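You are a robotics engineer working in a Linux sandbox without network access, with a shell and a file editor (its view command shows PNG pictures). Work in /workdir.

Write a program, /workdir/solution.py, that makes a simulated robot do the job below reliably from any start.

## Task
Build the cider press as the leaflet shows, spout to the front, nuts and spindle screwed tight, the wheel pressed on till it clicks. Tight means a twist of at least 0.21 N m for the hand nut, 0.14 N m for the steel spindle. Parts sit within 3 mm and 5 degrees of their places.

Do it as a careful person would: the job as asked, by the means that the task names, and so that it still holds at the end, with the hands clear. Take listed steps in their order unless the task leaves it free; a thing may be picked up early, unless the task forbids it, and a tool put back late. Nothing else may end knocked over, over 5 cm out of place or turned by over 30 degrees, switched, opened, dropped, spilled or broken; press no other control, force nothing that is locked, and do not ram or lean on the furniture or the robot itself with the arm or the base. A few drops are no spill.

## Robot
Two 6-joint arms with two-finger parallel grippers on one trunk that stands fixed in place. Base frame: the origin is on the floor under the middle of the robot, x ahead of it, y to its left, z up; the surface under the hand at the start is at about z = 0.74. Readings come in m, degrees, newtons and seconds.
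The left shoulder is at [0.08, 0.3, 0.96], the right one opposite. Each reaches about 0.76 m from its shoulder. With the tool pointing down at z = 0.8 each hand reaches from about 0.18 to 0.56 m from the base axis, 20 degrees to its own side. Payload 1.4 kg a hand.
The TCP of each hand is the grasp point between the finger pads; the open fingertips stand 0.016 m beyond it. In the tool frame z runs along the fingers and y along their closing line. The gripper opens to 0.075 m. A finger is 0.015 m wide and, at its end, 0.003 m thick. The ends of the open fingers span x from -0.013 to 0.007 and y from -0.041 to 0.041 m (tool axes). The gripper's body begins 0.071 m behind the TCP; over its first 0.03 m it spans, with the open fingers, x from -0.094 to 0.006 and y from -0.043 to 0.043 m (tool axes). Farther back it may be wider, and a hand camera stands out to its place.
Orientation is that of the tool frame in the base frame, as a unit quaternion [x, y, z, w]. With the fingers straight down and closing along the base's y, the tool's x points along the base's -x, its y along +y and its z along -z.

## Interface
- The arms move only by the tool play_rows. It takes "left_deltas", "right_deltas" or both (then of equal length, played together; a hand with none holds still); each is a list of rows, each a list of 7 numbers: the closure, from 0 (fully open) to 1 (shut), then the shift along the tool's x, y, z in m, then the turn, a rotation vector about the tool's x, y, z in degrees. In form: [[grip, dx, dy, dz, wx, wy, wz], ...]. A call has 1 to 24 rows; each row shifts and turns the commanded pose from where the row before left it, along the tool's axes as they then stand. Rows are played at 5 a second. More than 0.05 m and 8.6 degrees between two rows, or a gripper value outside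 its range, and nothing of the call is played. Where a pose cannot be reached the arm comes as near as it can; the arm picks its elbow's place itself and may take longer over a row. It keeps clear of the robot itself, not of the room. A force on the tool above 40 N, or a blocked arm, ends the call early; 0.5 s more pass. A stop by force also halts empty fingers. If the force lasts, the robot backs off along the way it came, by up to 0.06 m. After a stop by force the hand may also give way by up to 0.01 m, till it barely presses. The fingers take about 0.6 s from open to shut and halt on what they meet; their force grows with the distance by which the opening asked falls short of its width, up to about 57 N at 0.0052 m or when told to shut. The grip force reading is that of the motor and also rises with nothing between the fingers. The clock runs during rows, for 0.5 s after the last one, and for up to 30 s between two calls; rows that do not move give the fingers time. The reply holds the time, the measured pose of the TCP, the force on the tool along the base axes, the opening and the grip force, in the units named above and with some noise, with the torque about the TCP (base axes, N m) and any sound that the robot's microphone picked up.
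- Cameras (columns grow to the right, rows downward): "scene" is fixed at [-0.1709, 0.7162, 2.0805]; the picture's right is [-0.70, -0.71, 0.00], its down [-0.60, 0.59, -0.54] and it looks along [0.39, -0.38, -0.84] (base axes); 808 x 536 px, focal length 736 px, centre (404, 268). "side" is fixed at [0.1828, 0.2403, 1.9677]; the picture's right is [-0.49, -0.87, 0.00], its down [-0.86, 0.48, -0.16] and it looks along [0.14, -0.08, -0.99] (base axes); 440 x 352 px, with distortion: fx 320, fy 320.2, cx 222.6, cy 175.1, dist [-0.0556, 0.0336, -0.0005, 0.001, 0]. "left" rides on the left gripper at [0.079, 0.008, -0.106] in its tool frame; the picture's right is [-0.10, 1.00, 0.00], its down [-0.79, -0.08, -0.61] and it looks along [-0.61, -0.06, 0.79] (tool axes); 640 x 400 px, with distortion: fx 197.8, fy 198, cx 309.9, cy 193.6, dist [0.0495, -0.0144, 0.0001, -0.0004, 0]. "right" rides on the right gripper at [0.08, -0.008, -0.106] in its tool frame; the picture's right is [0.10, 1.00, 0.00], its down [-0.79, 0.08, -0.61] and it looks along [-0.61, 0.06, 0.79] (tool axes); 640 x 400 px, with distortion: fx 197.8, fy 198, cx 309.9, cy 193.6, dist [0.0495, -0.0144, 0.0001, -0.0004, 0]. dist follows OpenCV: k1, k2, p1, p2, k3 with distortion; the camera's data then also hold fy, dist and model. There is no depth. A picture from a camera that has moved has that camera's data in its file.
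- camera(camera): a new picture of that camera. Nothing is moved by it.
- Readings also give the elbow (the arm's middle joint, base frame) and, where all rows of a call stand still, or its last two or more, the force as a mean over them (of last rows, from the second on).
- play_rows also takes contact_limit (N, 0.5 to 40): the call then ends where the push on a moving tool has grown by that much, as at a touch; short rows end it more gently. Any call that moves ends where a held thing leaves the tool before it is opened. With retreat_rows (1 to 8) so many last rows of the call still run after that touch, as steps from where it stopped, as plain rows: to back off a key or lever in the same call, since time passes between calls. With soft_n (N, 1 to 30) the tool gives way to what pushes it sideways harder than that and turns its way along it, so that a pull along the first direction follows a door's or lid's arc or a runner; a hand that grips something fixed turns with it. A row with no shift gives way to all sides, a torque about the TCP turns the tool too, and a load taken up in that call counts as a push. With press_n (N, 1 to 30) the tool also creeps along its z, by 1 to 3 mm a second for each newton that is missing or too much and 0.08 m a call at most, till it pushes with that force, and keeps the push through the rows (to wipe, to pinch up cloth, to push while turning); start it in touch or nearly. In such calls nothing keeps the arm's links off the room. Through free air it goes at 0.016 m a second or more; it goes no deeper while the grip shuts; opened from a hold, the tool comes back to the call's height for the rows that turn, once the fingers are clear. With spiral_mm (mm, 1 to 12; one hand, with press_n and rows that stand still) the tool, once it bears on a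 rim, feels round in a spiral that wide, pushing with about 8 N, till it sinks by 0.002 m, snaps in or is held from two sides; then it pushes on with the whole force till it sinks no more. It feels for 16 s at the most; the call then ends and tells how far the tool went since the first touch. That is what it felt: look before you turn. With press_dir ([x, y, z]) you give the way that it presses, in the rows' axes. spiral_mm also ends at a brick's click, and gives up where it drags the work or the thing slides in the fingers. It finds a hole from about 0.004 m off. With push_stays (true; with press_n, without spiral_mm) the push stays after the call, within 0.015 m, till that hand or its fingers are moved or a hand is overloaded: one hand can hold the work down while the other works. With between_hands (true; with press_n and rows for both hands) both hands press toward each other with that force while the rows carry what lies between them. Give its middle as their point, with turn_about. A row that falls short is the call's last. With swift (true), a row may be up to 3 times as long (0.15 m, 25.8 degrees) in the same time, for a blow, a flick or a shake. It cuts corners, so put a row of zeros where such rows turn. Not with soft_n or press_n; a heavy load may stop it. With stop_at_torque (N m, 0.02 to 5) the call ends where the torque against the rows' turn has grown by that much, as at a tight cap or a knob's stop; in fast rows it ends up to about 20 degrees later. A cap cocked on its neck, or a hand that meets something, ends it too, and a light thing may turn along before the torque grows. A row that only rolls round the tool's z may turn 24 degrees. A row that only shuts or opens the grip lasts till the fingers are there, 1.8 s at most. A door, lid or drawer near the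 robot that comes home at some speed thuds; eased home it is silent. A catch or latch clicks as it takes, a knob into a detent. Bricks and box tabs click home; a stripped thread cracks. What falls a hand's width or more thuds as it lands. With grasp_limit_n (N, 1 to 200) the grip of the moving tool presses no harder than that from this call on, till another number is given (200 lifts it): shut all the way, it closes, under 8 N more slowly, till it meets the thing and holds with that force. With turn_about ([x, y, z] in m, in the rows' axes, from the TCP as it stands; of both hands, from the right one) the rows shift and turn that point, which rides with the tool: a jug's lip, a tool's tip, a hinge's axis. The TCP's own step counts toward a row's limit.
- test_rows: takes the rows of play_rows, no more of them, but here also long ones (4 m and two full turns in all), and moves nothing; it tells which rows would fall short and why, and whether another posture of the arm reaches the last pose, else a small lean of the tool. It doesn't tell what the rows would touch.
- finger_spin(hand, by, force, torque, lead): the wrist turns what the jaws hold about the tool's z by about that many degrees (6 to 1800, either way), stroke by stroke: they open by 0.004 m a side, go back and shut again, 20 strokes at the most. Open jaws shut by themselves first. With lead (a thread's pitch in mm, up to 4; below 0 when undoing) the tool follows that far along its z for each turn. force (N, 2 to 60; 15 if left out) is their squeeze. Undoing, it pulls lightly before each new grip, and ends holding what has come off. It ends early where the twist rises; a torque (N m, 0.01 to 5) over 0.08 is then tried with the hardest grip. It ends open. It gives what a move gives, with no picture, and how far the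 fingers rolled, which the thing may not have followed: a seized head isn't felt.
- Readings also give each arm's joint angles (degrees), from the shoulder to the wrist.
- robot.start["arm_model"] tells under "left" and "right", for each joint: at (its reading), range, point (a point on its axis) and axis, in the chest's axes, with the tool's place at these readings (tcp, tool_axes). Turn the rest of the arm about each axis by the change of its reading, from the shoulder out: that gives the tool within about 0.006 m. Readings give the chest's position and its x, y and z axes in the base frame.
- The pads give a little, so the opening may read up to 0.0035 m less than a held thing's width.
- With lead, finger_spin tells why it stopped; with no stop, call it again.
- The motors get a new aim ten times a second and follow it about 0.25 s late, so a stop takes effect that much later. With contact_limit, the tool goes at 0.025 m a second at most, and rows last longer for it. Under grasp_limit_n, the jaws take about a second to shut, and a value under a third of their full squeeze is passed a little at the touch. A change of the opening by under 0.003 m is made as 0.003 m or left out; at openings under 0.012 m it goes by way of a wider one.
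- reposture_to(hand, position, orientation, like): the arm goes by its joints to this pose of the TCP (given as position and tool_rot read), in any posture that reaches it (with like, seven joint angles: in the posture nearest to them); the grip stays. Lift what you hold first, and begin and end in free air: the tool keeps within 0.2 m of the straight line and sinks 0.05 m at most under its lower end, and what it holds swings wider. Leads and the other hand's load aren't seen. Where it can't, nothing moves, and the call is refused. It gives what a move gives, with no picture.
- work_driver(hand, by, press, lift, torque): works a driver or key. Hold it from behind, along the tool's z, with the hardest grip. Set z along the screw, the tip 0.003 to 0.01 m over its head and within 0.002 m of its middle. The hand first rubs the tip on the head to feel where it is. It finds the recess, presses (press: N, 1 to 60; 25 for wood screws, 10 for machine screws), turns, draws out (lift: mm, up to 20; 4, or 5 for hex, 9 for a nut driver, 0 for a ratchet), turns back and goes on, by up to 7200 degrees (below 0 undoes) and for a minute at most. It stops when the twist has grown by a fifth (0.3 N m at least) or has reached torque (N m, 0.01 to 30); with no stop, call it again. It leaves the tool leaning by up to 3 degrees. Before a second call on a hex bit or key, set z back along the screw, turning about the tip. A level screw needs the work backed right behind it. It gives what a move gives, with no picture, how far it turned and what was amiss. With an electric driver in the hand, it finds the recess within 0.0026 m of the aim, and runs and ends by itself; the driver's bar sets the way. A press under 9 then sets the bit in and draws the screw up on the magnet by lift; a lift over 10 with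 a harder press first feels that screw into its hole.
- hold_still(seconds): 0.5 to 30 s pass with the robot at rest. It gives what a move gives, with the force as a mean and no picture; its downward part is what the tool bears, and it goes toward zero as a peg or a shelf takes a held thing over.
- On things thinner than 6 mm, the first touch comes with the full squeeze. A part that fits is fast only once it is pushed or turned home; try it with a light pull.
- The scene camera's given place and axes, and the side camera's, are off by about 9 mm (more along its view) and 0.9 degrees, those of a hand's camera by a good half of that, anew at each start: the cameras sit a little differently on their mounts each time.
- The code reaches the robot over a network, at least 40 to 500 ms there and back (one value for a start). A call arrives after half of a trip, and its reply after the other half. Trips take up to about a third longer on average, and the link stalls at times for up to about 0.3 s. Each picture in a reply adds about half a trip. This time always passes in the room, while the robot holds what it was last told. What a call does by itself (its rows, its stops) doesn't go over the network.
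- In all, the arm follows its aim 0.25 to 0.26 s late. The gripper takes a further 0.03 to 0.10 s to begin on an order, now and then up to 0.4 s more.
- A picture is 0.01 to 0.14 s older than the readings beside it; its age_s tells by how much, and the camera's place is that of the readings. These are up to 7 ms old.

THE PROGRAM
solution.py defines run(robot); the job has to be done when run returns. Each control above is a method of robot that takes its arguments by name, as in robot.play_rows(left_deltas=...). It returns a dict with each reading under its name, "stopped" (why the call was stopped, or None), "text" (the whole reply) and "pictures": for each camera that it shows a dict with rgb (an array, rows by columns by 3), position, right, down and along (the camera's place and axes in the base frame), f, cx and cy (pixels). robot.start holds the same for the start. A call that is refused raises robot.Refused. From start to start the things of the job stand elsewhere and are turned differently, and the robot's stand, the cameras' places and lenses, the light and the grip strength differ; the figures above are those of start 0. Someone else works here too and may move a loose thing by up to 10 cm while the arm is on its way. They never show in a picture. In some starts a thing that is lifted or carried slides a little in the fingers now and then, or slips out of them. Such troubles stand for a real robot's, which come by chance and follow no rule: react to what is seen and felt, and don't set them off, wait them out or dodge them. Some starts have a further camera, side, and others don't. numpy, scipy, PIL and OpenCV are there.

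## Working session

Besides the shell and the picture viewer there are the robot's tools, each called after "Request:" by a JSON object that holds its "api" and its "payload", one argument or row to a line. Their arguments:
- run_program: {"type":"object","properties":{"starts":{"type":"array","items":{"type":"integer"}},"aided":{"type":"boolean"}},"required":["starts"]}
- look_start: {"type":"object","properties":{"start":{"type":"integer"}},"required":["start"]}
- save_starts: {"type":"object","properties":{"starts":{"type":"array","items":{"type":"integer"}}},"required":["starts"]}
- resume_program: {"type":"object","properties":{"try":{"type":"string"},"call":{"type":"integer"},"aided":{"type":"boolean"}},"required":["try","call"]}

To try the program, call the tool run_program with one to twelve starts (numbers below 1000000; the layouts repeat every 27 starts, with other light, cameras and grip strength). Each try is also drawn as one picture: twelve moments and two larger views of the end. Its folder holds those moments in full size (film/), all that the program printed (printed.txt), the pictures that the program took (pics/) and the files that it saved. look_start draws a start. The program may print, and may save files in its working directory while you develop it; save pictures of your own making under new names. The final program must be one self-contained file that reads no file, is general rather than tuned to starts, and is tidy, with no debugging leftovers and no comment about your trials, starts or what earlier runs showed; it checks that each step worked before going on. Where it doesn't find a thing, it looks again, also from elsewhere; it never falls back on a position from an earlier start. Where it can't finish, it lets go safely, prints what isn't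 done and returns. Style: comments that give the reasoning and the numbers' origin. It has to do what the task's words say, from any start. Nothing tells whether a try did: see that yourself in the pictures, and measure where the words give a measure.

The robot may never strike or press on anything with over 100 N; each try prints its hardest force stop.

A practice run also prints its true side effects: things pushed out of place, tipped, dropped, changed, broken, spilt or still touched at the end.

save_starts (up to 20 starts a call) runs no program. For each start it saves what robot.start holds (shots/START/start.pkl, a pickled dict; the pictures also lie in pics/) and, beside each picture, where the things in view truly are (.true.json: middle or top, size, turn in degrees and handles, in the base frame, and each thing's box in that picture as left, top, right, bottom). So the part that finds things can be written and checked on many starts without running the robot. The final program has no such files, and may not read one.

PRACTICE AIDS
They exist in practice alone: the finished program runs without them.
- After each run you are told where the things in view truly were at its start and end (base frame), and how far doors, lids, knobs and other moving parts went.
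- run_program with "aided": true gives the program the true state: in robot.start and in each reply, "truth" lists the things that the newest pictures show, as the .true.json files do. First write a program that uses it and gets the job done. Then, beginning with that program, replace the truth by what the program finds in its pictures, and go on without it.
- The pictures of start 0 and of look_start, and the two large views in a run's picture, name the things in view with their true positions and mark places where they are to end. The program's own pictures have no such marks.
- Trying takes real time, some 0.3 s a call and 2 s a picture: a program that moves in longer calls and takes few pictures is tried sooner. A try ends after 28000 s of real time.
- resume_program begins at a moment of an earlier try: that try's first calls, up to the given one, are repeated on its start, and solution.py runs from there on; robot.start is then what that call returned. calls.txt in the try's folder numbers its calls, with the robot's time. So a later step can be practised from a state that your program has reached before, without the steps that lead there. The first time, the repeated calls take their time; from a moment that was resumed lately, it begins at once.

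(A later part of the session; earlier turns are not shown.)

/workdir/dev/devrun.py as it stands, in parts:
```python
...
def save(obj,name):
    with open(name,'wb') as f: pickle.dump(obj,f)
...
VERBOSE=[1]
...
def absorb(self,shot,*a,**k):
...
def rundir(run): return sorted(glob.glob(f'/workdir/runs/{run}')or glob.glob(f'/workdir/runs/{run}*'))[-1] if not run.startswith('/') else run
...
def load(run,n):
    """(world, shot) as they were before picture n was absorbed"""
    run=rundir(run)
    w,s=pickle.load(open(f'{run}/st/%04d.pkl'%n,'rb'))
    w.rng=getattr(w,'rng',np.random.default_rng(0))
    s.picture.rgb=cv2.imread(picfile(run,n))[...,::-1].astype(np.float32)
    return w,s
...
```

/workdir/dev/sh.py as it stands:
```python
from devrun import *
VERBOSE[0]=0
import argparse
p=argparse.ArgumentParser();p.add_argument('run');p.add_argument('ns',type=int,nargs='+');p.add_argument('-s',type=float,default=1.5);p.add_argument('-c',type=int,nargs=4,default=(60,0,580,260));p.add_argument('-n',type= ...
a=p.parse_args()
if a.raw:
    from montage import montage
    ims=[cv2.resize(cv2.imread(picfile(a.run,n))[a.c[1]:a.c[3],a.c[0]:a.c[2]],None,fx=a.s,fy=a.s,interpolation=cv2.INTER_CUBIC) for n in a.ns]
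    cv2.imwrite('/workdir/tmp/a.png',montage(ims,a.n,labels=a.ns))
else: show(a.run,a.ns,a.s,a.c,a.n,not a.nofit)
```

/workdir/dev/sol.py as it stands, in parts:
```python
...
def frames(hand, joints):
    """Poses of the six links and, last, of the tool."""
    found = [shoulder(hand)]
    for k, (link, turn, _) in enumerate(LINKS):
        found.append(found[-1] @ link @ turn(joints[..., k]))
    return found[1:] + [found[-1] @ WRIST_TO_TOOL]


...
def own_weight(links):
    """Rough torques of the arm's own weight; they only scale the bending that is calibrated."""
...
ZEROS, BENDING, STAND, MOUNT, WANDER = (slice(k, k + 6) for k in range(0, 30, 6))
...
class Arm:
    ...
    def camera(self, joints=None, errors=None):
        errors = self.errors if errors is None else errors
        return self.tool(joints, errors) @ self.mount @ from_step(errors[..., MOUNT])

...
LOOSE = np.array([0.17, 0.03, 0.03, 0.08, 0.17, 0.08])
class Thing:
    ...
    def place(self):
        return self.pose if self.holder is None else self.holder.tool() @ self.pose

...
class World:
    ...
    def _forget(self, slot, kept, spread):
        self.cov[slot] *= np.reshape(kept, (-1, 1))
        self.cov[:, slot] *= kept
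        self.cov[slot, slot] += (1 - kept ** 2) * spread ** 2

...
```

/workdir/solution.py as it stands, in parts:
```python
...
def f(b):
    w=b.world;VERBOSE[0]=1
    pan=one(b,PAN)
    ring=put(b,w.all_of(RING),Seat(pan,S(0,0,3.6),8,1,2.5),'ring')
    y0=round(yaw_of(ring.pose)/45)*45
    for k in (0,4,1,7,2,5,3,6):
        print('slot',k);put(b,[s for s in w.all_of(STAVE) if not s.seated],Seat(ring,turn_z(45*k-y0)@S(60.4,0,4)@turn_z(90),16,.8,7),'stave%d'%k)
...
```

```bash
cd /workdir; grep -v '^  #' runs/023_start0/printed.txt | cut -c1-90 | head -110; grep '^  #' runs/023_start0/printed.txt | awk 'NF>7' | head -30
```

```text
fetch ring direct 0.7
    hover 112 [0.6 -0.7 11.2 | -0.4 -0.4 -0.2] F [ 0.8  0.4 -1.8] w19.4  
    down 113 [-0.1 -0.3 8.4 | -0.2 -0.1 -0.2] F [-0.4 -0.4 -0.8] w19.4  
    down 114 [2.3 0.2 6.6 | -0.2 -0.5 0.5] F [ 0.7  0.5 -1.8] w19.4  
    down 115 [1.4 1.0 5.2 | 0.0 -0.4 0.2] F [-1.4  1.8 -1.4] w19.4  
    look 116 [0.6 -1.1 5.3 | 0.1 -0.5 -0.1] F [-1.4  1.8 -1.4] w19.4  
    hover 120 [2.2 -2.0 12.1 | -0.1 -0.7 -0.0] F [ 0.3 -0.5 -1.5] w19.4  
    down 121 [1.5 -1.6 8.6 | 0.0 -0.3 0.0] F [ 0.1 -0.4 -2. ] w19.4  
    down 122 [1.2 -1.0 6.5 | -0.1 -0.4 0.0] F [-1.5  0.1 -0.7] w19.4  
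    down 123 [0.6 -0.7 5.3 | -0.1 -0.3 0.0] F [-1.5  0.5  1.9] w19.4  
    look 124 [1.4 0.5 5.4 | -0.2 -0.3 0.1] F [-1.5  0.5  1.9] w19.4  
    hover 139 [2.2 -1.4 14.6 | -0.6 -0.8 -0.0] F [ 0.6  1.  -1.7] w19.4  
    down 140 [0.2 -0.2 8.6 | -0.2 -0.1 -0.0] F [-1.2  0.5 -1.8] w19.4  
    down 141 [0.8 0.5 4.7 | 0.0 -0.2 0.1] F [-0.2  0.7 -1.2] w19.4  
    down 142 [1.0 -0.0 2.5 | 0.0 -0.2 0.1] F [-0.3 -0.6 -1.8] w19.4  
    look 143 [0.7 -1.1 2.9 | 0.0 -0.5 -0.1] F [-0.3 -0.6 -1.8] w19.4  
    left 146 [0.4 -0.9 -0.8 | 0.1 0.9 -0.4] F [-0.8  0.1  0.4] w30.2  
== snap ring call 146 t 233.6
slot 0
fetch stave direct 1.9
    hover 171 [1.6 0.6 22.1 | 2.5 -0.8 -0.1] F [-2.   0.3 -0.5] w9.0  
    down 172 [-0.4 1.0 16.3 | 2.6 -0.1 -0.1] F [ 0.9  0.8 -0.6] w9.0  
    down 173 [-0.3 -2.0 16.5 | 1.7 0.1 0.0] F [ 1.1 -0.5  1.5] w9.0  
    down 174 [-0.7 -2.8 7.1 | -0.3 -0.0 -0.3] F [ 1.  -0.1  0. ] w9.0  
    look 175 [-0.0 -3.0 6.8 | -0.4 0.1 -0.3] F [ 1.  -0.1  0. ] w9.0  
    left 178 [0.0 0.5 1.2 | 0.8 -0.5 -0.2] F [-1.6 -0.1 -0.3] w24.0  
== snap stave0 call 178 t 282.1
slot 4
fetch stave direct 1.2
    hover 201 [1.5 0.6 22.3 | -2.1 -0.9 0.2] F [-1.6 -0.3 -0.6] w9.0  
    down 202 [0.9 0.1 18.8 | -2.2 -0.8 0.2] F [ 0.5 -0.2 -0.9] w9.0  
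    down 203 [0.3 1.2 15.8 | -1.6 -0.2 0.1] F [-0.6 -0.3  0. ] w9.0  
    down 204 [-1.4 2.0 3.9 | 0.3 0.1 0.2] F [ 0.8  0.6 -0.1] w9.0  
    look 205 [0.4 1.5 4.2 | 0.9 0.3 -0.2] F [ 0.8  0.6 -0.1] w9.0  
    left 208 [0.8 -1.5 -0.3 | -1.4 -0.7 1.3] F [ 0.1 -0.1  0.5] w24.0  
== snap stave4 call 208 t 335.4
slot 1
fetch stave direct 0.7
    hover 233 [-0.0 0.3 21.6 | 1.9 0.9 0.0] F [ 0.1  0.6 -0.7] w9.0  
    down 234 [-2.3 1.0 14.9 | 2.1 1.6 0.0] F [-1.4  0.3  0.4] w9.0  
    down 235 [-1.7 0.9 13.6 | 1.6 1.8 0.2] F [-0.8  0.8  1.2] w9.0  
    down 236 [-2.7 0.1 3.6 | -0.0 0.5 -0.3] F [ 1.7 -0.6 -0.3] w9.0  
    look 237 [-1.7 1.3 3.7 | -0.5 0.4 -0.0] F [ 1.7 -0.6 -0.3] w9.0  
    left 240 [0.5 -0.9 -0.3 | -1.4 -1.2 0.4] F [-0.5 -0.1 -1. ] w24.0  
== snap stave1 call 240 t 390.3
slot 7
fetch stave direct 2.5
    hover 276 [-0.6 -2.0 20.7 | -1.6 1.5 -0.4] F [-0.9 -0.2 -0.6] w9.0  
    down 277 [0.9 -1.0 20.9 | -1.6 1.4 -0.3] F [-0.1  0.8 -1.1] w9.0  
    down 278 [0.7 0.4 22.2 | -1.2 0.9 0.3] F [ 0.1 -0.8 -0.9] w9.0  
    down 280 [3.1 1.6 13.6 | 0.7 -0.4 -0.1] F [0.7 0.9 0.7] w9.0  
    look 281 [8.6 4.1 16.0 | 0.8 -0.4 -0.2] F [0.7 0.9 0.7] w9.0  
    hover 305 [-0.6 -2.5 18.7 | -1.7 1.6 -0.1] F [ 0.6  0.3 -1.2] w9.0  
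    down 306 [0.7 -1.6 19.0 | -1.6 1.5 -0.1] F [-0.5  0.  -1. ] w9.0  
    down 307 [2.5 2.9 20.3 | -0.8 0.9 0.0] F [ 1.6  1.  -0.3] w9.0  
    down 309 [-1.3 2.5 3.7 | 0.1 0.4 0.2] F [2.7 1.7 0. ] w9.0  
    look 310 [1.1 1.6 4.3 | -0.1 0.7 0.0] F [2.7 1.7 0. ] w9.0  
    left 313 [-0.5 0.2 1.9 | 0.3 -0.1 1.0] F [ 1.1  0.9 -0.4] w24.0  
== snap stave7 call 313 t 514.2
slot 2
fetch stave direct 0.8
    hover 340 [0.8 -0.9 21.9 | -0.3 2.0 -0.0] F [-0.7  0.  -0.3] w9.0  
    down 341 [-1.7 0.0 15.9 | -0.1 2.8 -0.0] F [-0.5  0.6 -0.3] w9.0  
    down 342 [2.4 -0.0 13.2 | 0.0 1.7 -0.1] F [0.4 0.3 0.1] w9.0  
    down 343 [3.1 1.1 5.2 | 0.0 -0.2 0.1] F [ 0.7 -1.5 -0.6] w9.0  
    look 344 [1.9 -0.6 4.8 | 0.1 0.1 -0.2] F [ 0.7 -1.5 -0.6] w9.0  
    left 347 [-0.3 -0.9 -0.8 | -0.3 0.5 -0.7] F [-0.2 -0.1  0.4] w24.0  
== snap stave2 call 347 t 574.3
slot 5
fetch stave direct 0.7
    hover 376 [2.0 0.3 20.5 | 1.5 1.1 0.5] F [ 0.4 -0.3 -0.3] w9.0  
    down 377 [-0.1 1.5 15.9 | 1.8 1.6 0.5] F [ 0.3  0.9 -0.2] w9.0  
    down 378 [0.8 -1.3 13.6 | 1.3 1.3 -0.3] F [-0.1 -0.2 -0.2] w9.0  
    down 379 [2.3 -1.8 6.5 | -0.3 -0.3 -0.1] F [ 1.3 -0.8 -1. ] w9.0  
    look 380 [5.0 -0.3 6.5 | -0.1 -1.0 -0.0] F [ 1.3 -0.8 -1. ] w9.0  
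    hover 396 [-0.9 -0.4 20.3 | 1.4 1.2 -0.2] F [ 0.  -1.  -0.7] w9.0  
    down 397 [-2.1 0.2 16.8 | 1.7 1.6 -0.2] F [-0.3  0.3 -1. ] w9.0  
    down 398 [0.8 -0.6 13.3 | 1.5 1.4 -0.0] F [-1.2  0.9 -0.3] w9.0  
    down 399 [2.3 -2.1 6.8 | -0.0 -0.4 0.0] F [ 1.8 -0.1  0.2] w9.0  
    look 400 [2.9 -1.7 6.9 | -0.2 -0.3 0.2] F [ 1.8 -0.1  0.2] w9.0  
    left 403 [1.6 0.1 -0.8 | -0.8 -1.7 -0.4] F [-0.8  0.  -0.2] w24.0  
== snap stave5 call 403 t 654.4
slot 3
fetch stave direct 1.7
    hover 450 [0.4 0.7 20.0 | -1.5 1.4 0.1] F [-0.6 -0.8 -1.2] w9.0  
    down 451 [0.8 1.2 19.7 | -1.6 1.4 0.1] F [-1.8 -1.8 -0.2] w9.0  
    down 452 [1.2 1.7 15.9 | -1.2 1.1 0.1] F [ 1.8  1.7 -0.9] w9.0  
    down 454 [2.2 2.7 12.7 | 0.7 -0.6 0.1] F [ 1.3  0.7 -0.3] w9.0  
    look 455 [4.4 2.2 13.1 | 0.9 -0.8 -0.1] F [ 1.3  0.7 -0.3] w9.0  
    hover 478 [0.1 1.5 21.9 | -1.3 1.1 0.1] F [-0.6 -0.5  0.4] w9.0  
    down 479 [-1.1 0.1 14.9 | -1.9 1.6 0.1] F [-1.3 -0.9 -1.4] w9.0  
    down 480 [1.8 2.5 16.3 | -1.1 1.0 0.1] F [ 1.4  1.2 -0.3] w9.0  
    down 482 [1.4 2.4 7.4 | 0.5 -0.3 -0.1] F [-0.5  0.1  0.4] w9.0  
    look 483 [2.5 1.7 7.8 | 0.6 -0.1 -0.1] F [-0.5  0.1  0.4] w9.0  
    left 486 [-0.0 -1.4 -0.3 | -1.6 0.4 0.4] F [ 0.2  0.2 -0.7] w24.0  
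== snap stave3 call 486 t 782.7
slot 6
fetch stave direct 1.6
Traceback (most recent call last):
  File "/workdir/dev/exp.py", line 16, in main
    try: f(b)
         ~^^^
  File "solution.py", line 9, in f
    print('slot',k);put(b,[s for s in w.all_of(STAVE) if not s.seated],Seat(ring,turn_z(45
                    ~~~^^^^^^^^^^^^^^^^^^^^^^^^^^^^^^^^^^^^^^^^^^^^^^^^^^^^^^^^^^^^^^^^^^^
  File "/workdir/dev/exp.py", line 38, in put
    th=b.fetch(things,seat);b.carry_to(th,seat);b.insert(th,seat);b.let_go(th,seat);th.sea
                            ~~~~~~~~~~^^^^^^^^^
  File "/workdir/dev/sol.py", line 1662, in carry_to
    self.go(arm, arm.joints_to(moved(tools[cost.argmin()], rise * UP)))
```

```bash
cd /workdir/dev; python sh.py 023 146 168 198 473 -s 2.6 -c 170 0 470 220 -n 2; cat > t17.py <<'E'
from devrun import *
VERBOSE[0]=0
run=sys.argv[1];f=lambda v:' '.join('%5.2f'%x if abs(x)>.015 else '    .' for x in v);prev=None
for n in sorted(int(os.path.basename(x)[:4]) for x in glob.glob(rundir(run)+'/st/*.pkl')):
    if not int(sys.argv[2])<=n<=int(sys.argv[3]): continue
    w,s=load(run,n);a=s.arm;j0=s.joints.copy();c0=a.camera(j0);h=a.held;p0=h and h.place()[:3,3];w.absorb(s)
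    if prev is not None: print(n,'motor',f(a.motors-prev),'| lag0',f((j0-a.motors)[[0,4]]),'| fix',f(s.joints-j0),'| foot',((h.place()[:3,3]-p0)*1e3).round(1) if h else '')
    prev=a.motors
E
python t17.py 023 96 143;python t17.py 023 420 483
```

```text
99 motor -31.29 -17.83 26.41 -8.99  0.15 -1.64 | lag0  0.17 -0.15 | fix -0.31     .     .  0.03  0.11  0.04 | foot [-0.9 -3.   0.3]
101 motor  0.31  0.99  1.01 -2.59 -0.46  0.05 | lag0 -0.17  0.15 | fix  0.24     .     .  0.03 -0.22     . | foot [ 0.8  3.  -0.1]
104 motor -0.16 -0.07  0.14 -0.18 -0.08 -0.04 | lag0 -0.17     . | fix  0.22     .     .  0.04 -0.03     . | foot [ 0.7  2.1 -0.2]
106 motor -0.24  0.03 -0.04  0.09  0.07  0.02 | lag0  0.17 -0.10 | fix -0.36     .     .  0.02  0.04     . | foot [-1.6 -3.  -0.1]
108 motor  0.27 -0.02 -0.03  0.09 -0.03  0.02 | lag0 -0.19 -0.02 | fix  0.23     .     .     . -0.04     . | foot [ 0.7  2.1 -0.2]
111 motor -0.25 -0.02  0.05 -0.10  0.08 -0.28 | lag0  0.13 -0.14 | fix -0.33     .     .     .  0.05 -0.05 | foot [-1.4 -3.  -0. ]
116 motor -0.03  0.98  0.02 -0.92 -0.63 -0.11 | lag0  0.15 -0.03 | fix -0.24     .     .     .     .     . | foot [-0.9 -2.1  0.1]
118 motor -0.11 -1.16 -0.61  2.02 -0.15 -0.09 | lag0     .  0.13 | fix     .     .     .  0.05 -0.03     . | foot [-0.4  0.3 -0.4]
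120 motor     .  0.42  0.03 -0.93  0.05     . | lag0     .  0.06 | fix     .     .     . -0.02     .     . | foot [ 0.2 -0.1  0. ]
124 motor  0.24  0.74  0.44 -0.85  0.36     . | lag0 -0.13 -0.15 | fix  0.20 -0.02     . -0.02  0.16  0.02 | foot [0.8 1.2 0.1]
126 motor  0.12 -1.12 -0.46  1.81  0.11  0.11 | lag0 -0.06 -0.09 | fix     .     .     .  0.06     .     . | foot [-0.4  0.3 -0.4]
128 motor -0.28  0.50 -0.13 -0.88 -0.03     . | lag0  0.17 -0.07 | fix -0.26     .     . -0.04  0.05     . | foot [-0.8 -2.5  0.3]
131 motor  0.33 -0.64  0.40  0.04  0.04 -0.08 | lag0 -0.13 -0.07 | fix  0.21     .     .  0.02 -0.04     . | foot [ 0.5  2.1 -0.3]
133 motor -0.42 -0.06  0.15 -0.25     .  0.10 | lag0  0.17 -0.11 | fix -0.34     .     .     .  0.05     . | foot [-1.3 -3.   0.1]
135 motor  0.46     . -0.04  0.08  0.15  0.04 | lag0 -0.17 -0.15 | fix  0.19     .     .     . -0.07     . | foot [ 0.7  1.9 -0.2]
137 motor -0.38     .     . -0.05 -0.14 -0.08 | lag0  0.17 -0.09 | fix -0.29     .     .     .  0.04     . | foot [-1.1 -2.6  0. ]
143 motor -0.05  1.79     . -0.97 -0.40     . | lag0  0.17  0.07 | fix -0.16     .     .     . -0.06  0.02 | foot [-0.3 -1.1  0.4]
429 motor  0.30  1.01 -0.70 -0.93  0.50  0.06 | lag0 -0.06 -0.08 | fix  0.18     .     .  0.06  0.07     . | foot [ 0.9  3.7 -0.5]
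436 motor -0.05  0.38 -2.01  2.03 -0.03  0.06 | lag0 -0.06  0.02 | fix  0.14     .     .     .     .     . | foot [-0.7  1.4 -0.1]
443 motor  0.05     .  0.28  0.07 -0.03 -0.05 | lag0  0.02  0.03 | fix     .     .     .     .  0.02     . | foot [ 0.3 -0.1 -0.1]
448 motor     . -0.14  0.41 -0.28     .     . | lag0  0.02  0.05 | fix     .     .     .     .     .     . | foot [ 0.2  0.1 -0. ]
450 motor -0.07 -0.17  0.31 -0.28 -0.09 -0.04 | lag0  0.08  0.14 | fix     .     .     . -0.03     .     . | foot [0.3 0.3 0. ]
455 motor     . -4.17 10.90 -9.77  0.31  0.12 | lag0  0.08 -0.15 | fix -0.14     .     . -0.03  0.10     . | foot [ 2.2 -0.5  0.5]
457 motor -0.06 -0.24 -1.86  2.48 -0.05     . | lag0     .     . | fix     .     .     . -0.02     .     . | foot [-0.5 -0.9 -0. ]
463 motor  0.28  2.57 -5.73  5.12     . -0.08 | lag0 -0.15     . | fix  0.24     .     .  0.06 -0.02     . | foot [-2.7  1.2 -0.2]
470 motor -0.24 -0.08  0.03 -0.18  0.02 -0.02 | lag0  0.13 -0.03 | fix -0.28     .     .     .  0.04     . | foot [ 3.1 -2.3 -0. ]
473 motor  0.18  0.32 -0.27  0.19 -0.58 -0.02 | lag0 -0.17  0.15 | fix  0.24     .     .     . -0.09     . | foot [-2.5  2.1 -0.2]
475 motor -0.41 -0.05  0.07 -0.13 -0.08     . | lag0  0.17  0.14 | fix -0.29     .     . -0.02  0.04     . | foot [ 2.9 -2.   0. ]
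477 motor  0.50 -0.08  0.14 -0.06  0.18  0.07 | lag0 -0.17     . | fix  0.27     .     . -0.03 -0.02     . | foot [-2.1  2.4  0.3]
483 motor -0.35 -2.74  9.49 -9.20 -0.28  0.22 | lag0  0.02  0.13 | fix -0.12     .     . -0.04     . -0.02 | foot [ 1.1 -0.7  0.3]
```

View /workdir/tmp/a.png

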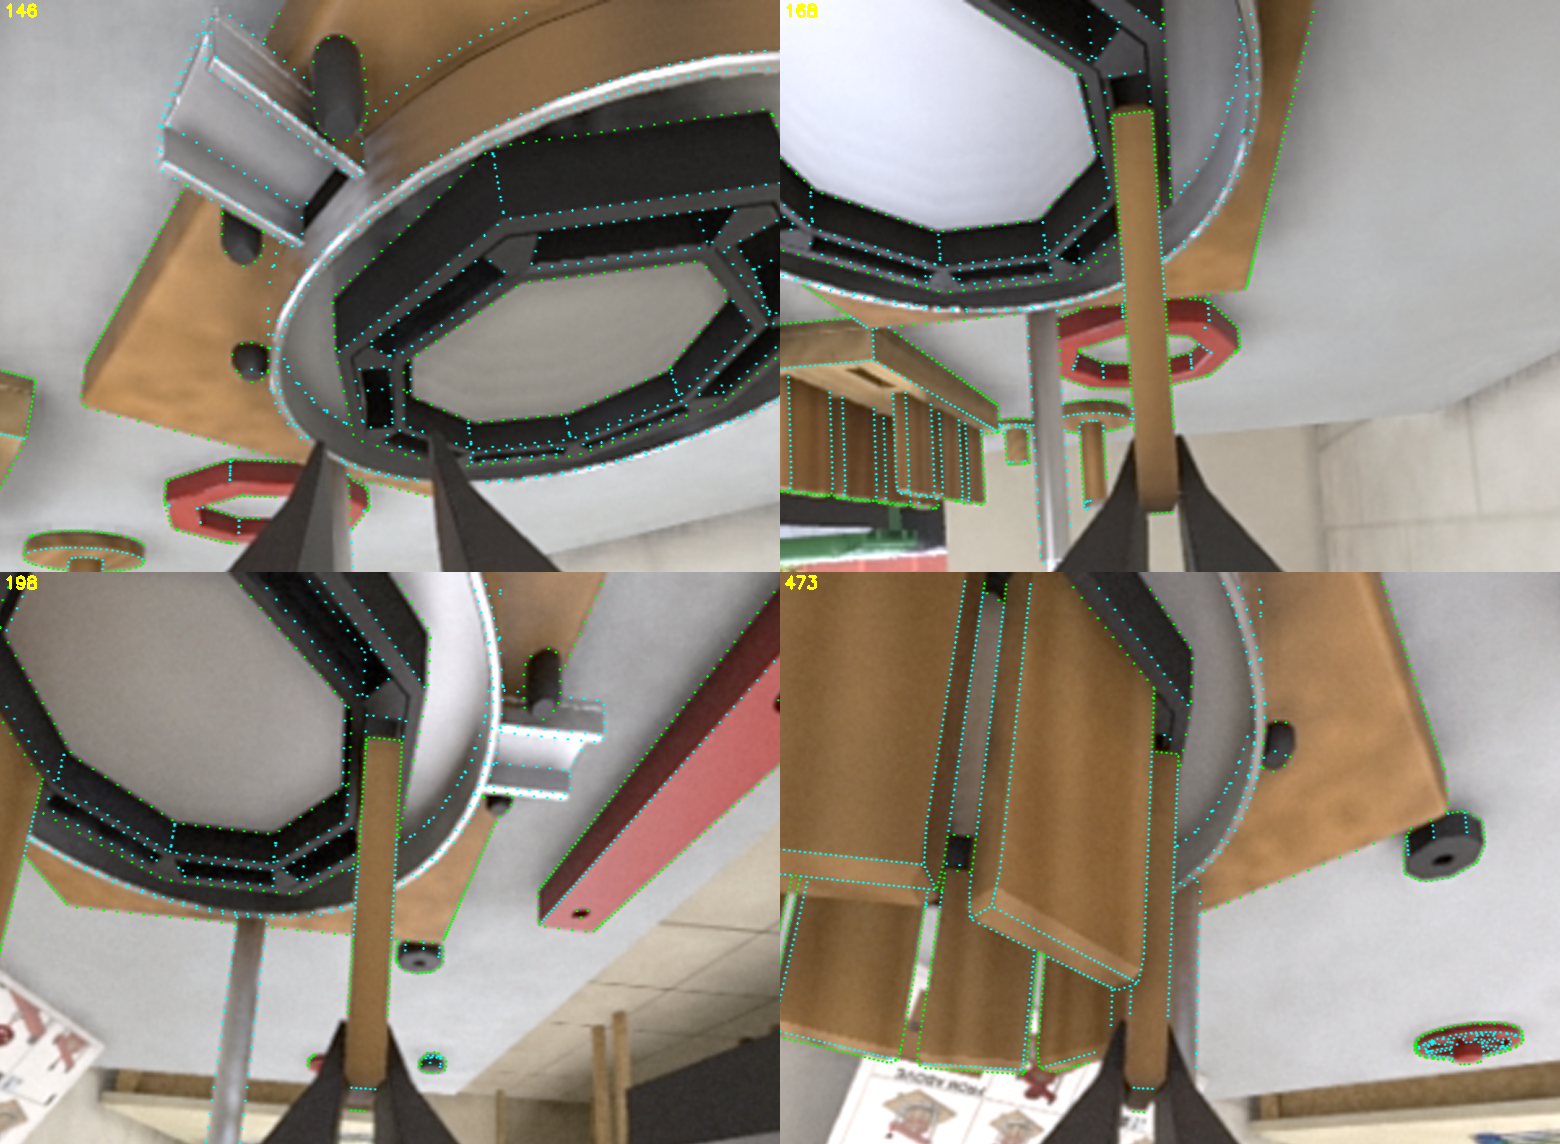

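```bash
cd /workdir/dev; cat > t18.py <<'E'
from devrun import *
VERBOSE[0]=0
run=sys.argv[1];R=[]
for n in sorted(int(os.path.basename(x)[:4]) for x in glob.glob(rundir(run)+'/st/*.pkl')):
    w,s=load(run,n);a=s.arm;w._forget(w.play_slots[a],np.zeros(6),2*LOOSE);s.joints=a.joints=a.motors.copy();w.last_joints[a]=s.joints;w.absorb(s)
    R.append(np.r_[n,a.hand=='left',a.command-a.motors,s.joints-a.motors+a.errors[ZEROS],own_weight(frames(a.hand,a.motors))])
R=np.array(R);np.save('/workdir/tmp/r18.npy',R)
for left in (1,0):
  for j in (0,4):
    s=R[R[:,1]==left];s=s[np.argsort(s[:,2+j])];y=s[:,8+j]-np.median(s[:,8+j])
    print('RL'[left],j+1,'corr %.2f'%np.corrcoef(s[:,2+j],y)[0,1],' '.join('%.2f:%.2f'%p for p in zip(s[:,2+j],y)))
E
python t18.py 023
```

```text
L 1 corr -0.79 -0.37:0.14 -0.37:0.20 -0.36:0.05 -0.36:0.10 -0.35:0.20 -0.29:0.14 -0.29:0.10 -0.28:0.13 -0.28:0.13 -0.27:0.07 -0.27:0.15 -0.24:0.09 -0.23:0.18 -0.22:0.12 -0.21:0.28 -0.21:0.21 -0.21:0.13 -0.20:0.16 -0.20:0.13 -0.19:0.14 -0.19:0.12 -0.18:0.09 -0.18:-0.04 -0.16:0.13 -0.13:0.08 -0.13:0.17 -0.13:0.05 -0.11:-0.06 -0.11:0.01 -0.11:0.21 -0.09:-0.15 -0.09:0.07 -0.09:-0.11 -0.07:-0.04 -0.06:0.06 -0.05:-0.02 -0.04:-0.17 -0.04:0.05 -0.04:-0.19 -0.03:0.09 -0.03:-0.02 -0.01:-0.08 -0.01:-0.13 -0.00:0.04 0.01:-0.09 0.01:-0.16 0.02:-0.08 0.03:-0.07 0.03:-0.21 0.04:-0.09 0.04:-0.05 0.05:-0.02 0.05:-0.17 0.06:-0.18 0.06:-0.10 0.07:-0.02 0.08:0.03 0.09:-0.23 0.09:0.00 0.10:-0.11 0.11:-0.10 0.11:-0.16 0.12:-0.08 0.12:-0.14 0.13:-0.07 0.15:-0.07 0.19:-0.18 0.23:-0.23 0.25:-0.23
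L 5 corr 0.05 -0.61:0.00 -0.54:-0.17 -0.46:-0.06 -0.44:-0.04 -0.42:-0.03 -0.41:-0.07 -0.41:-0.13 -0.41:-0.03 -0.40:-0.00 -0.39:-0.06 -0.38:-0.11 -0.34:-0.00 -0.34:0.20 -0.31:0.02 -0.28:-0.06 -0.27:0.09 -0.25:0.10 -0.23:0.32 -0.23:0.05 -0.20:0.10 -0.14:-0.00 -0.11:-0.05 -0.10:-0.08 -0.10:0.02 -0.09:0.15 -0.06:-0.07 -0.06:-0.02 -0.06:-0.11 -0.05:-0.01 -0.03:-0.04 -0.01:0.01 -0.00:0.03 -0.00:-0.03 0.02:-0.06 0.04:-0.09 0.04:0.05 0.05:0.04 0.05:-0.05 0.06:-0.07 0.06:-0.10 0.10:0.01 0.12:0.08 0.13:0.13 0.15:0.08 0.19:-0.04 0.19:0.08 0.24:0.02 0.24:0.05 0.24:0.08 0.25:0.02 0.25:0.02 0.26:0.10 0.27:0.21 0.28:0.06 0.30:-0.23 0.30:-0.10 0.32:-0.13 0.32:-0.01 0.34:0.06 0.36:0.01 0.38:0.14 0.38:-0.13 0.39:-0.08 0.39:0.03 0.40:0.04 0.44:0.00 0.48:-0.22 0.54:0.02 0.54:0.03
R 1 corr -0.64 -0.77:0.07 -0.63:0.09 -0.40:0.00 -0.38:-0.00 -0.37:0.17 -0.34:-0.01 -0.31:0.09 -0.31:0.09 -0.27:0.14 -0.24:0.07 -0.24:0.19 -0.20:0.05 -0.20:-0.24 -0.18:0.10 -0.18:0.16 -0.17:0.15 -0.17:0.04 -0.16:0.00 -0.16:0.09 -0.15:0.11 -0.14:0.11 -0.13:0.07 -0.12:0.13 -0.12:-0.00 -0.11:-0.06 -0.08:0.07 -0.07:0.08 -0.07:0.05 -0.07:0.11 -0.03:-0.01 -0.03:-0.11 -0.03:-0.03 -0.01:0.12 -0.01:-0.02 -0.00:-0.02 0.05:0.05 0.05:-0.13 0.07:-0.18 0.07:-0.08 0.12:-0.06 0.14:-0.11 0.14:-0.22 0.14:-0.17 0.16:-0.19 0.18:-0.07 0.20:-0.20 0.22:-0.05 0.22:-0.14 0.24:-0.17 0.25:-0.16 0.27:-0.17
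R 5 corr 0.25 -0.65:0.03 -0.57:-0.02 -0.54:0.01 -0.45:0.06 -0.41:-0.04 -0.39:-0.02 -0.37:0.08 -0.36:-0.11 -0.33:-0.03 -0.31:-0.05 -0.29:0.04 -0.28:0.02 -0.27:-0.01 -0.24:0.02 -0.23:-0.09 -0.22:-0.03 -0.21:-0.05 -0.21:-0.07 -0.20:-0.06 -0.17:0.03 -0.17:0.06 -0.17:0.02 -0.15:-0.02 -0.15:0.00 -0.13:0.06 -0.11:-0.05 -0.10:-0.05 -0.08:0.04 -0.07:0.07 -0.07:-0.08 -0.06:0.14 -0.06:-0.07 -0.06:0.09 -0.05:-0.02 -0.04:-0.02 -0.03:-0.04 -0.02:-0.04 -0.02:-0.02 -0.01:0.12 -0.00:-0.05 -0.00:0.06 0.00:0.05 0.07:0.09 0.11:0.04 0.13:0.09 0.14:0.07 0.19:0.05 0.19:-0.13 0.20:-0.08 0.26:0.10 0.33:0.17
```

```bash
cd /workdir; ls dev dev/src; wc -l dev/src/*
```

```text
dev:
__pycache__
ba.py
ba0.pkl
ba1.pkl
ba2.pkl
ba3.pkl
build.py
cal0.pkl
cl.py
devrun.py
errm.py
exp.py
fit2.py
fl.py
fv.py
ideal.py
k0.py
layouts.py
lib0.py
play.py
sh.py
shapes0.py
sol.py
sol0.py
sol1.py
src
t1.py
t10.py
t11.py
t12.py
t13.py
t14.py
t15.py
t16.py
t17.py
t18.py
t2.py
t3.py
t4.py
t5.py
t6.py
t7.py
t8.py
t9.py

dev/src:
10_geometry.py
20_robot.py
30_parts.py
40_vision.py
50_arm.py
60_world.py
65_search.py
70_routes.py
75_holds.py
80_survey.py
85_handling.py
87_fetching.py
   253 dev/src/10_geometry.py
   114 dev/src/20_robot.py
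   104 dev/src/30_parts.py
   256 dev/src/40_vision.py
   232 dev/src/50_arm.py
   220 dev/src/60_world.py
   103 dev/src/65_search.py
   119 dev/src/70_routes.py
    58 dev/src/75_holds.py
   109 dev/src/80_survey.py
   136 dev/src/85_handling.py
   170 dev/src/87_fetching.py
  1874 total
```

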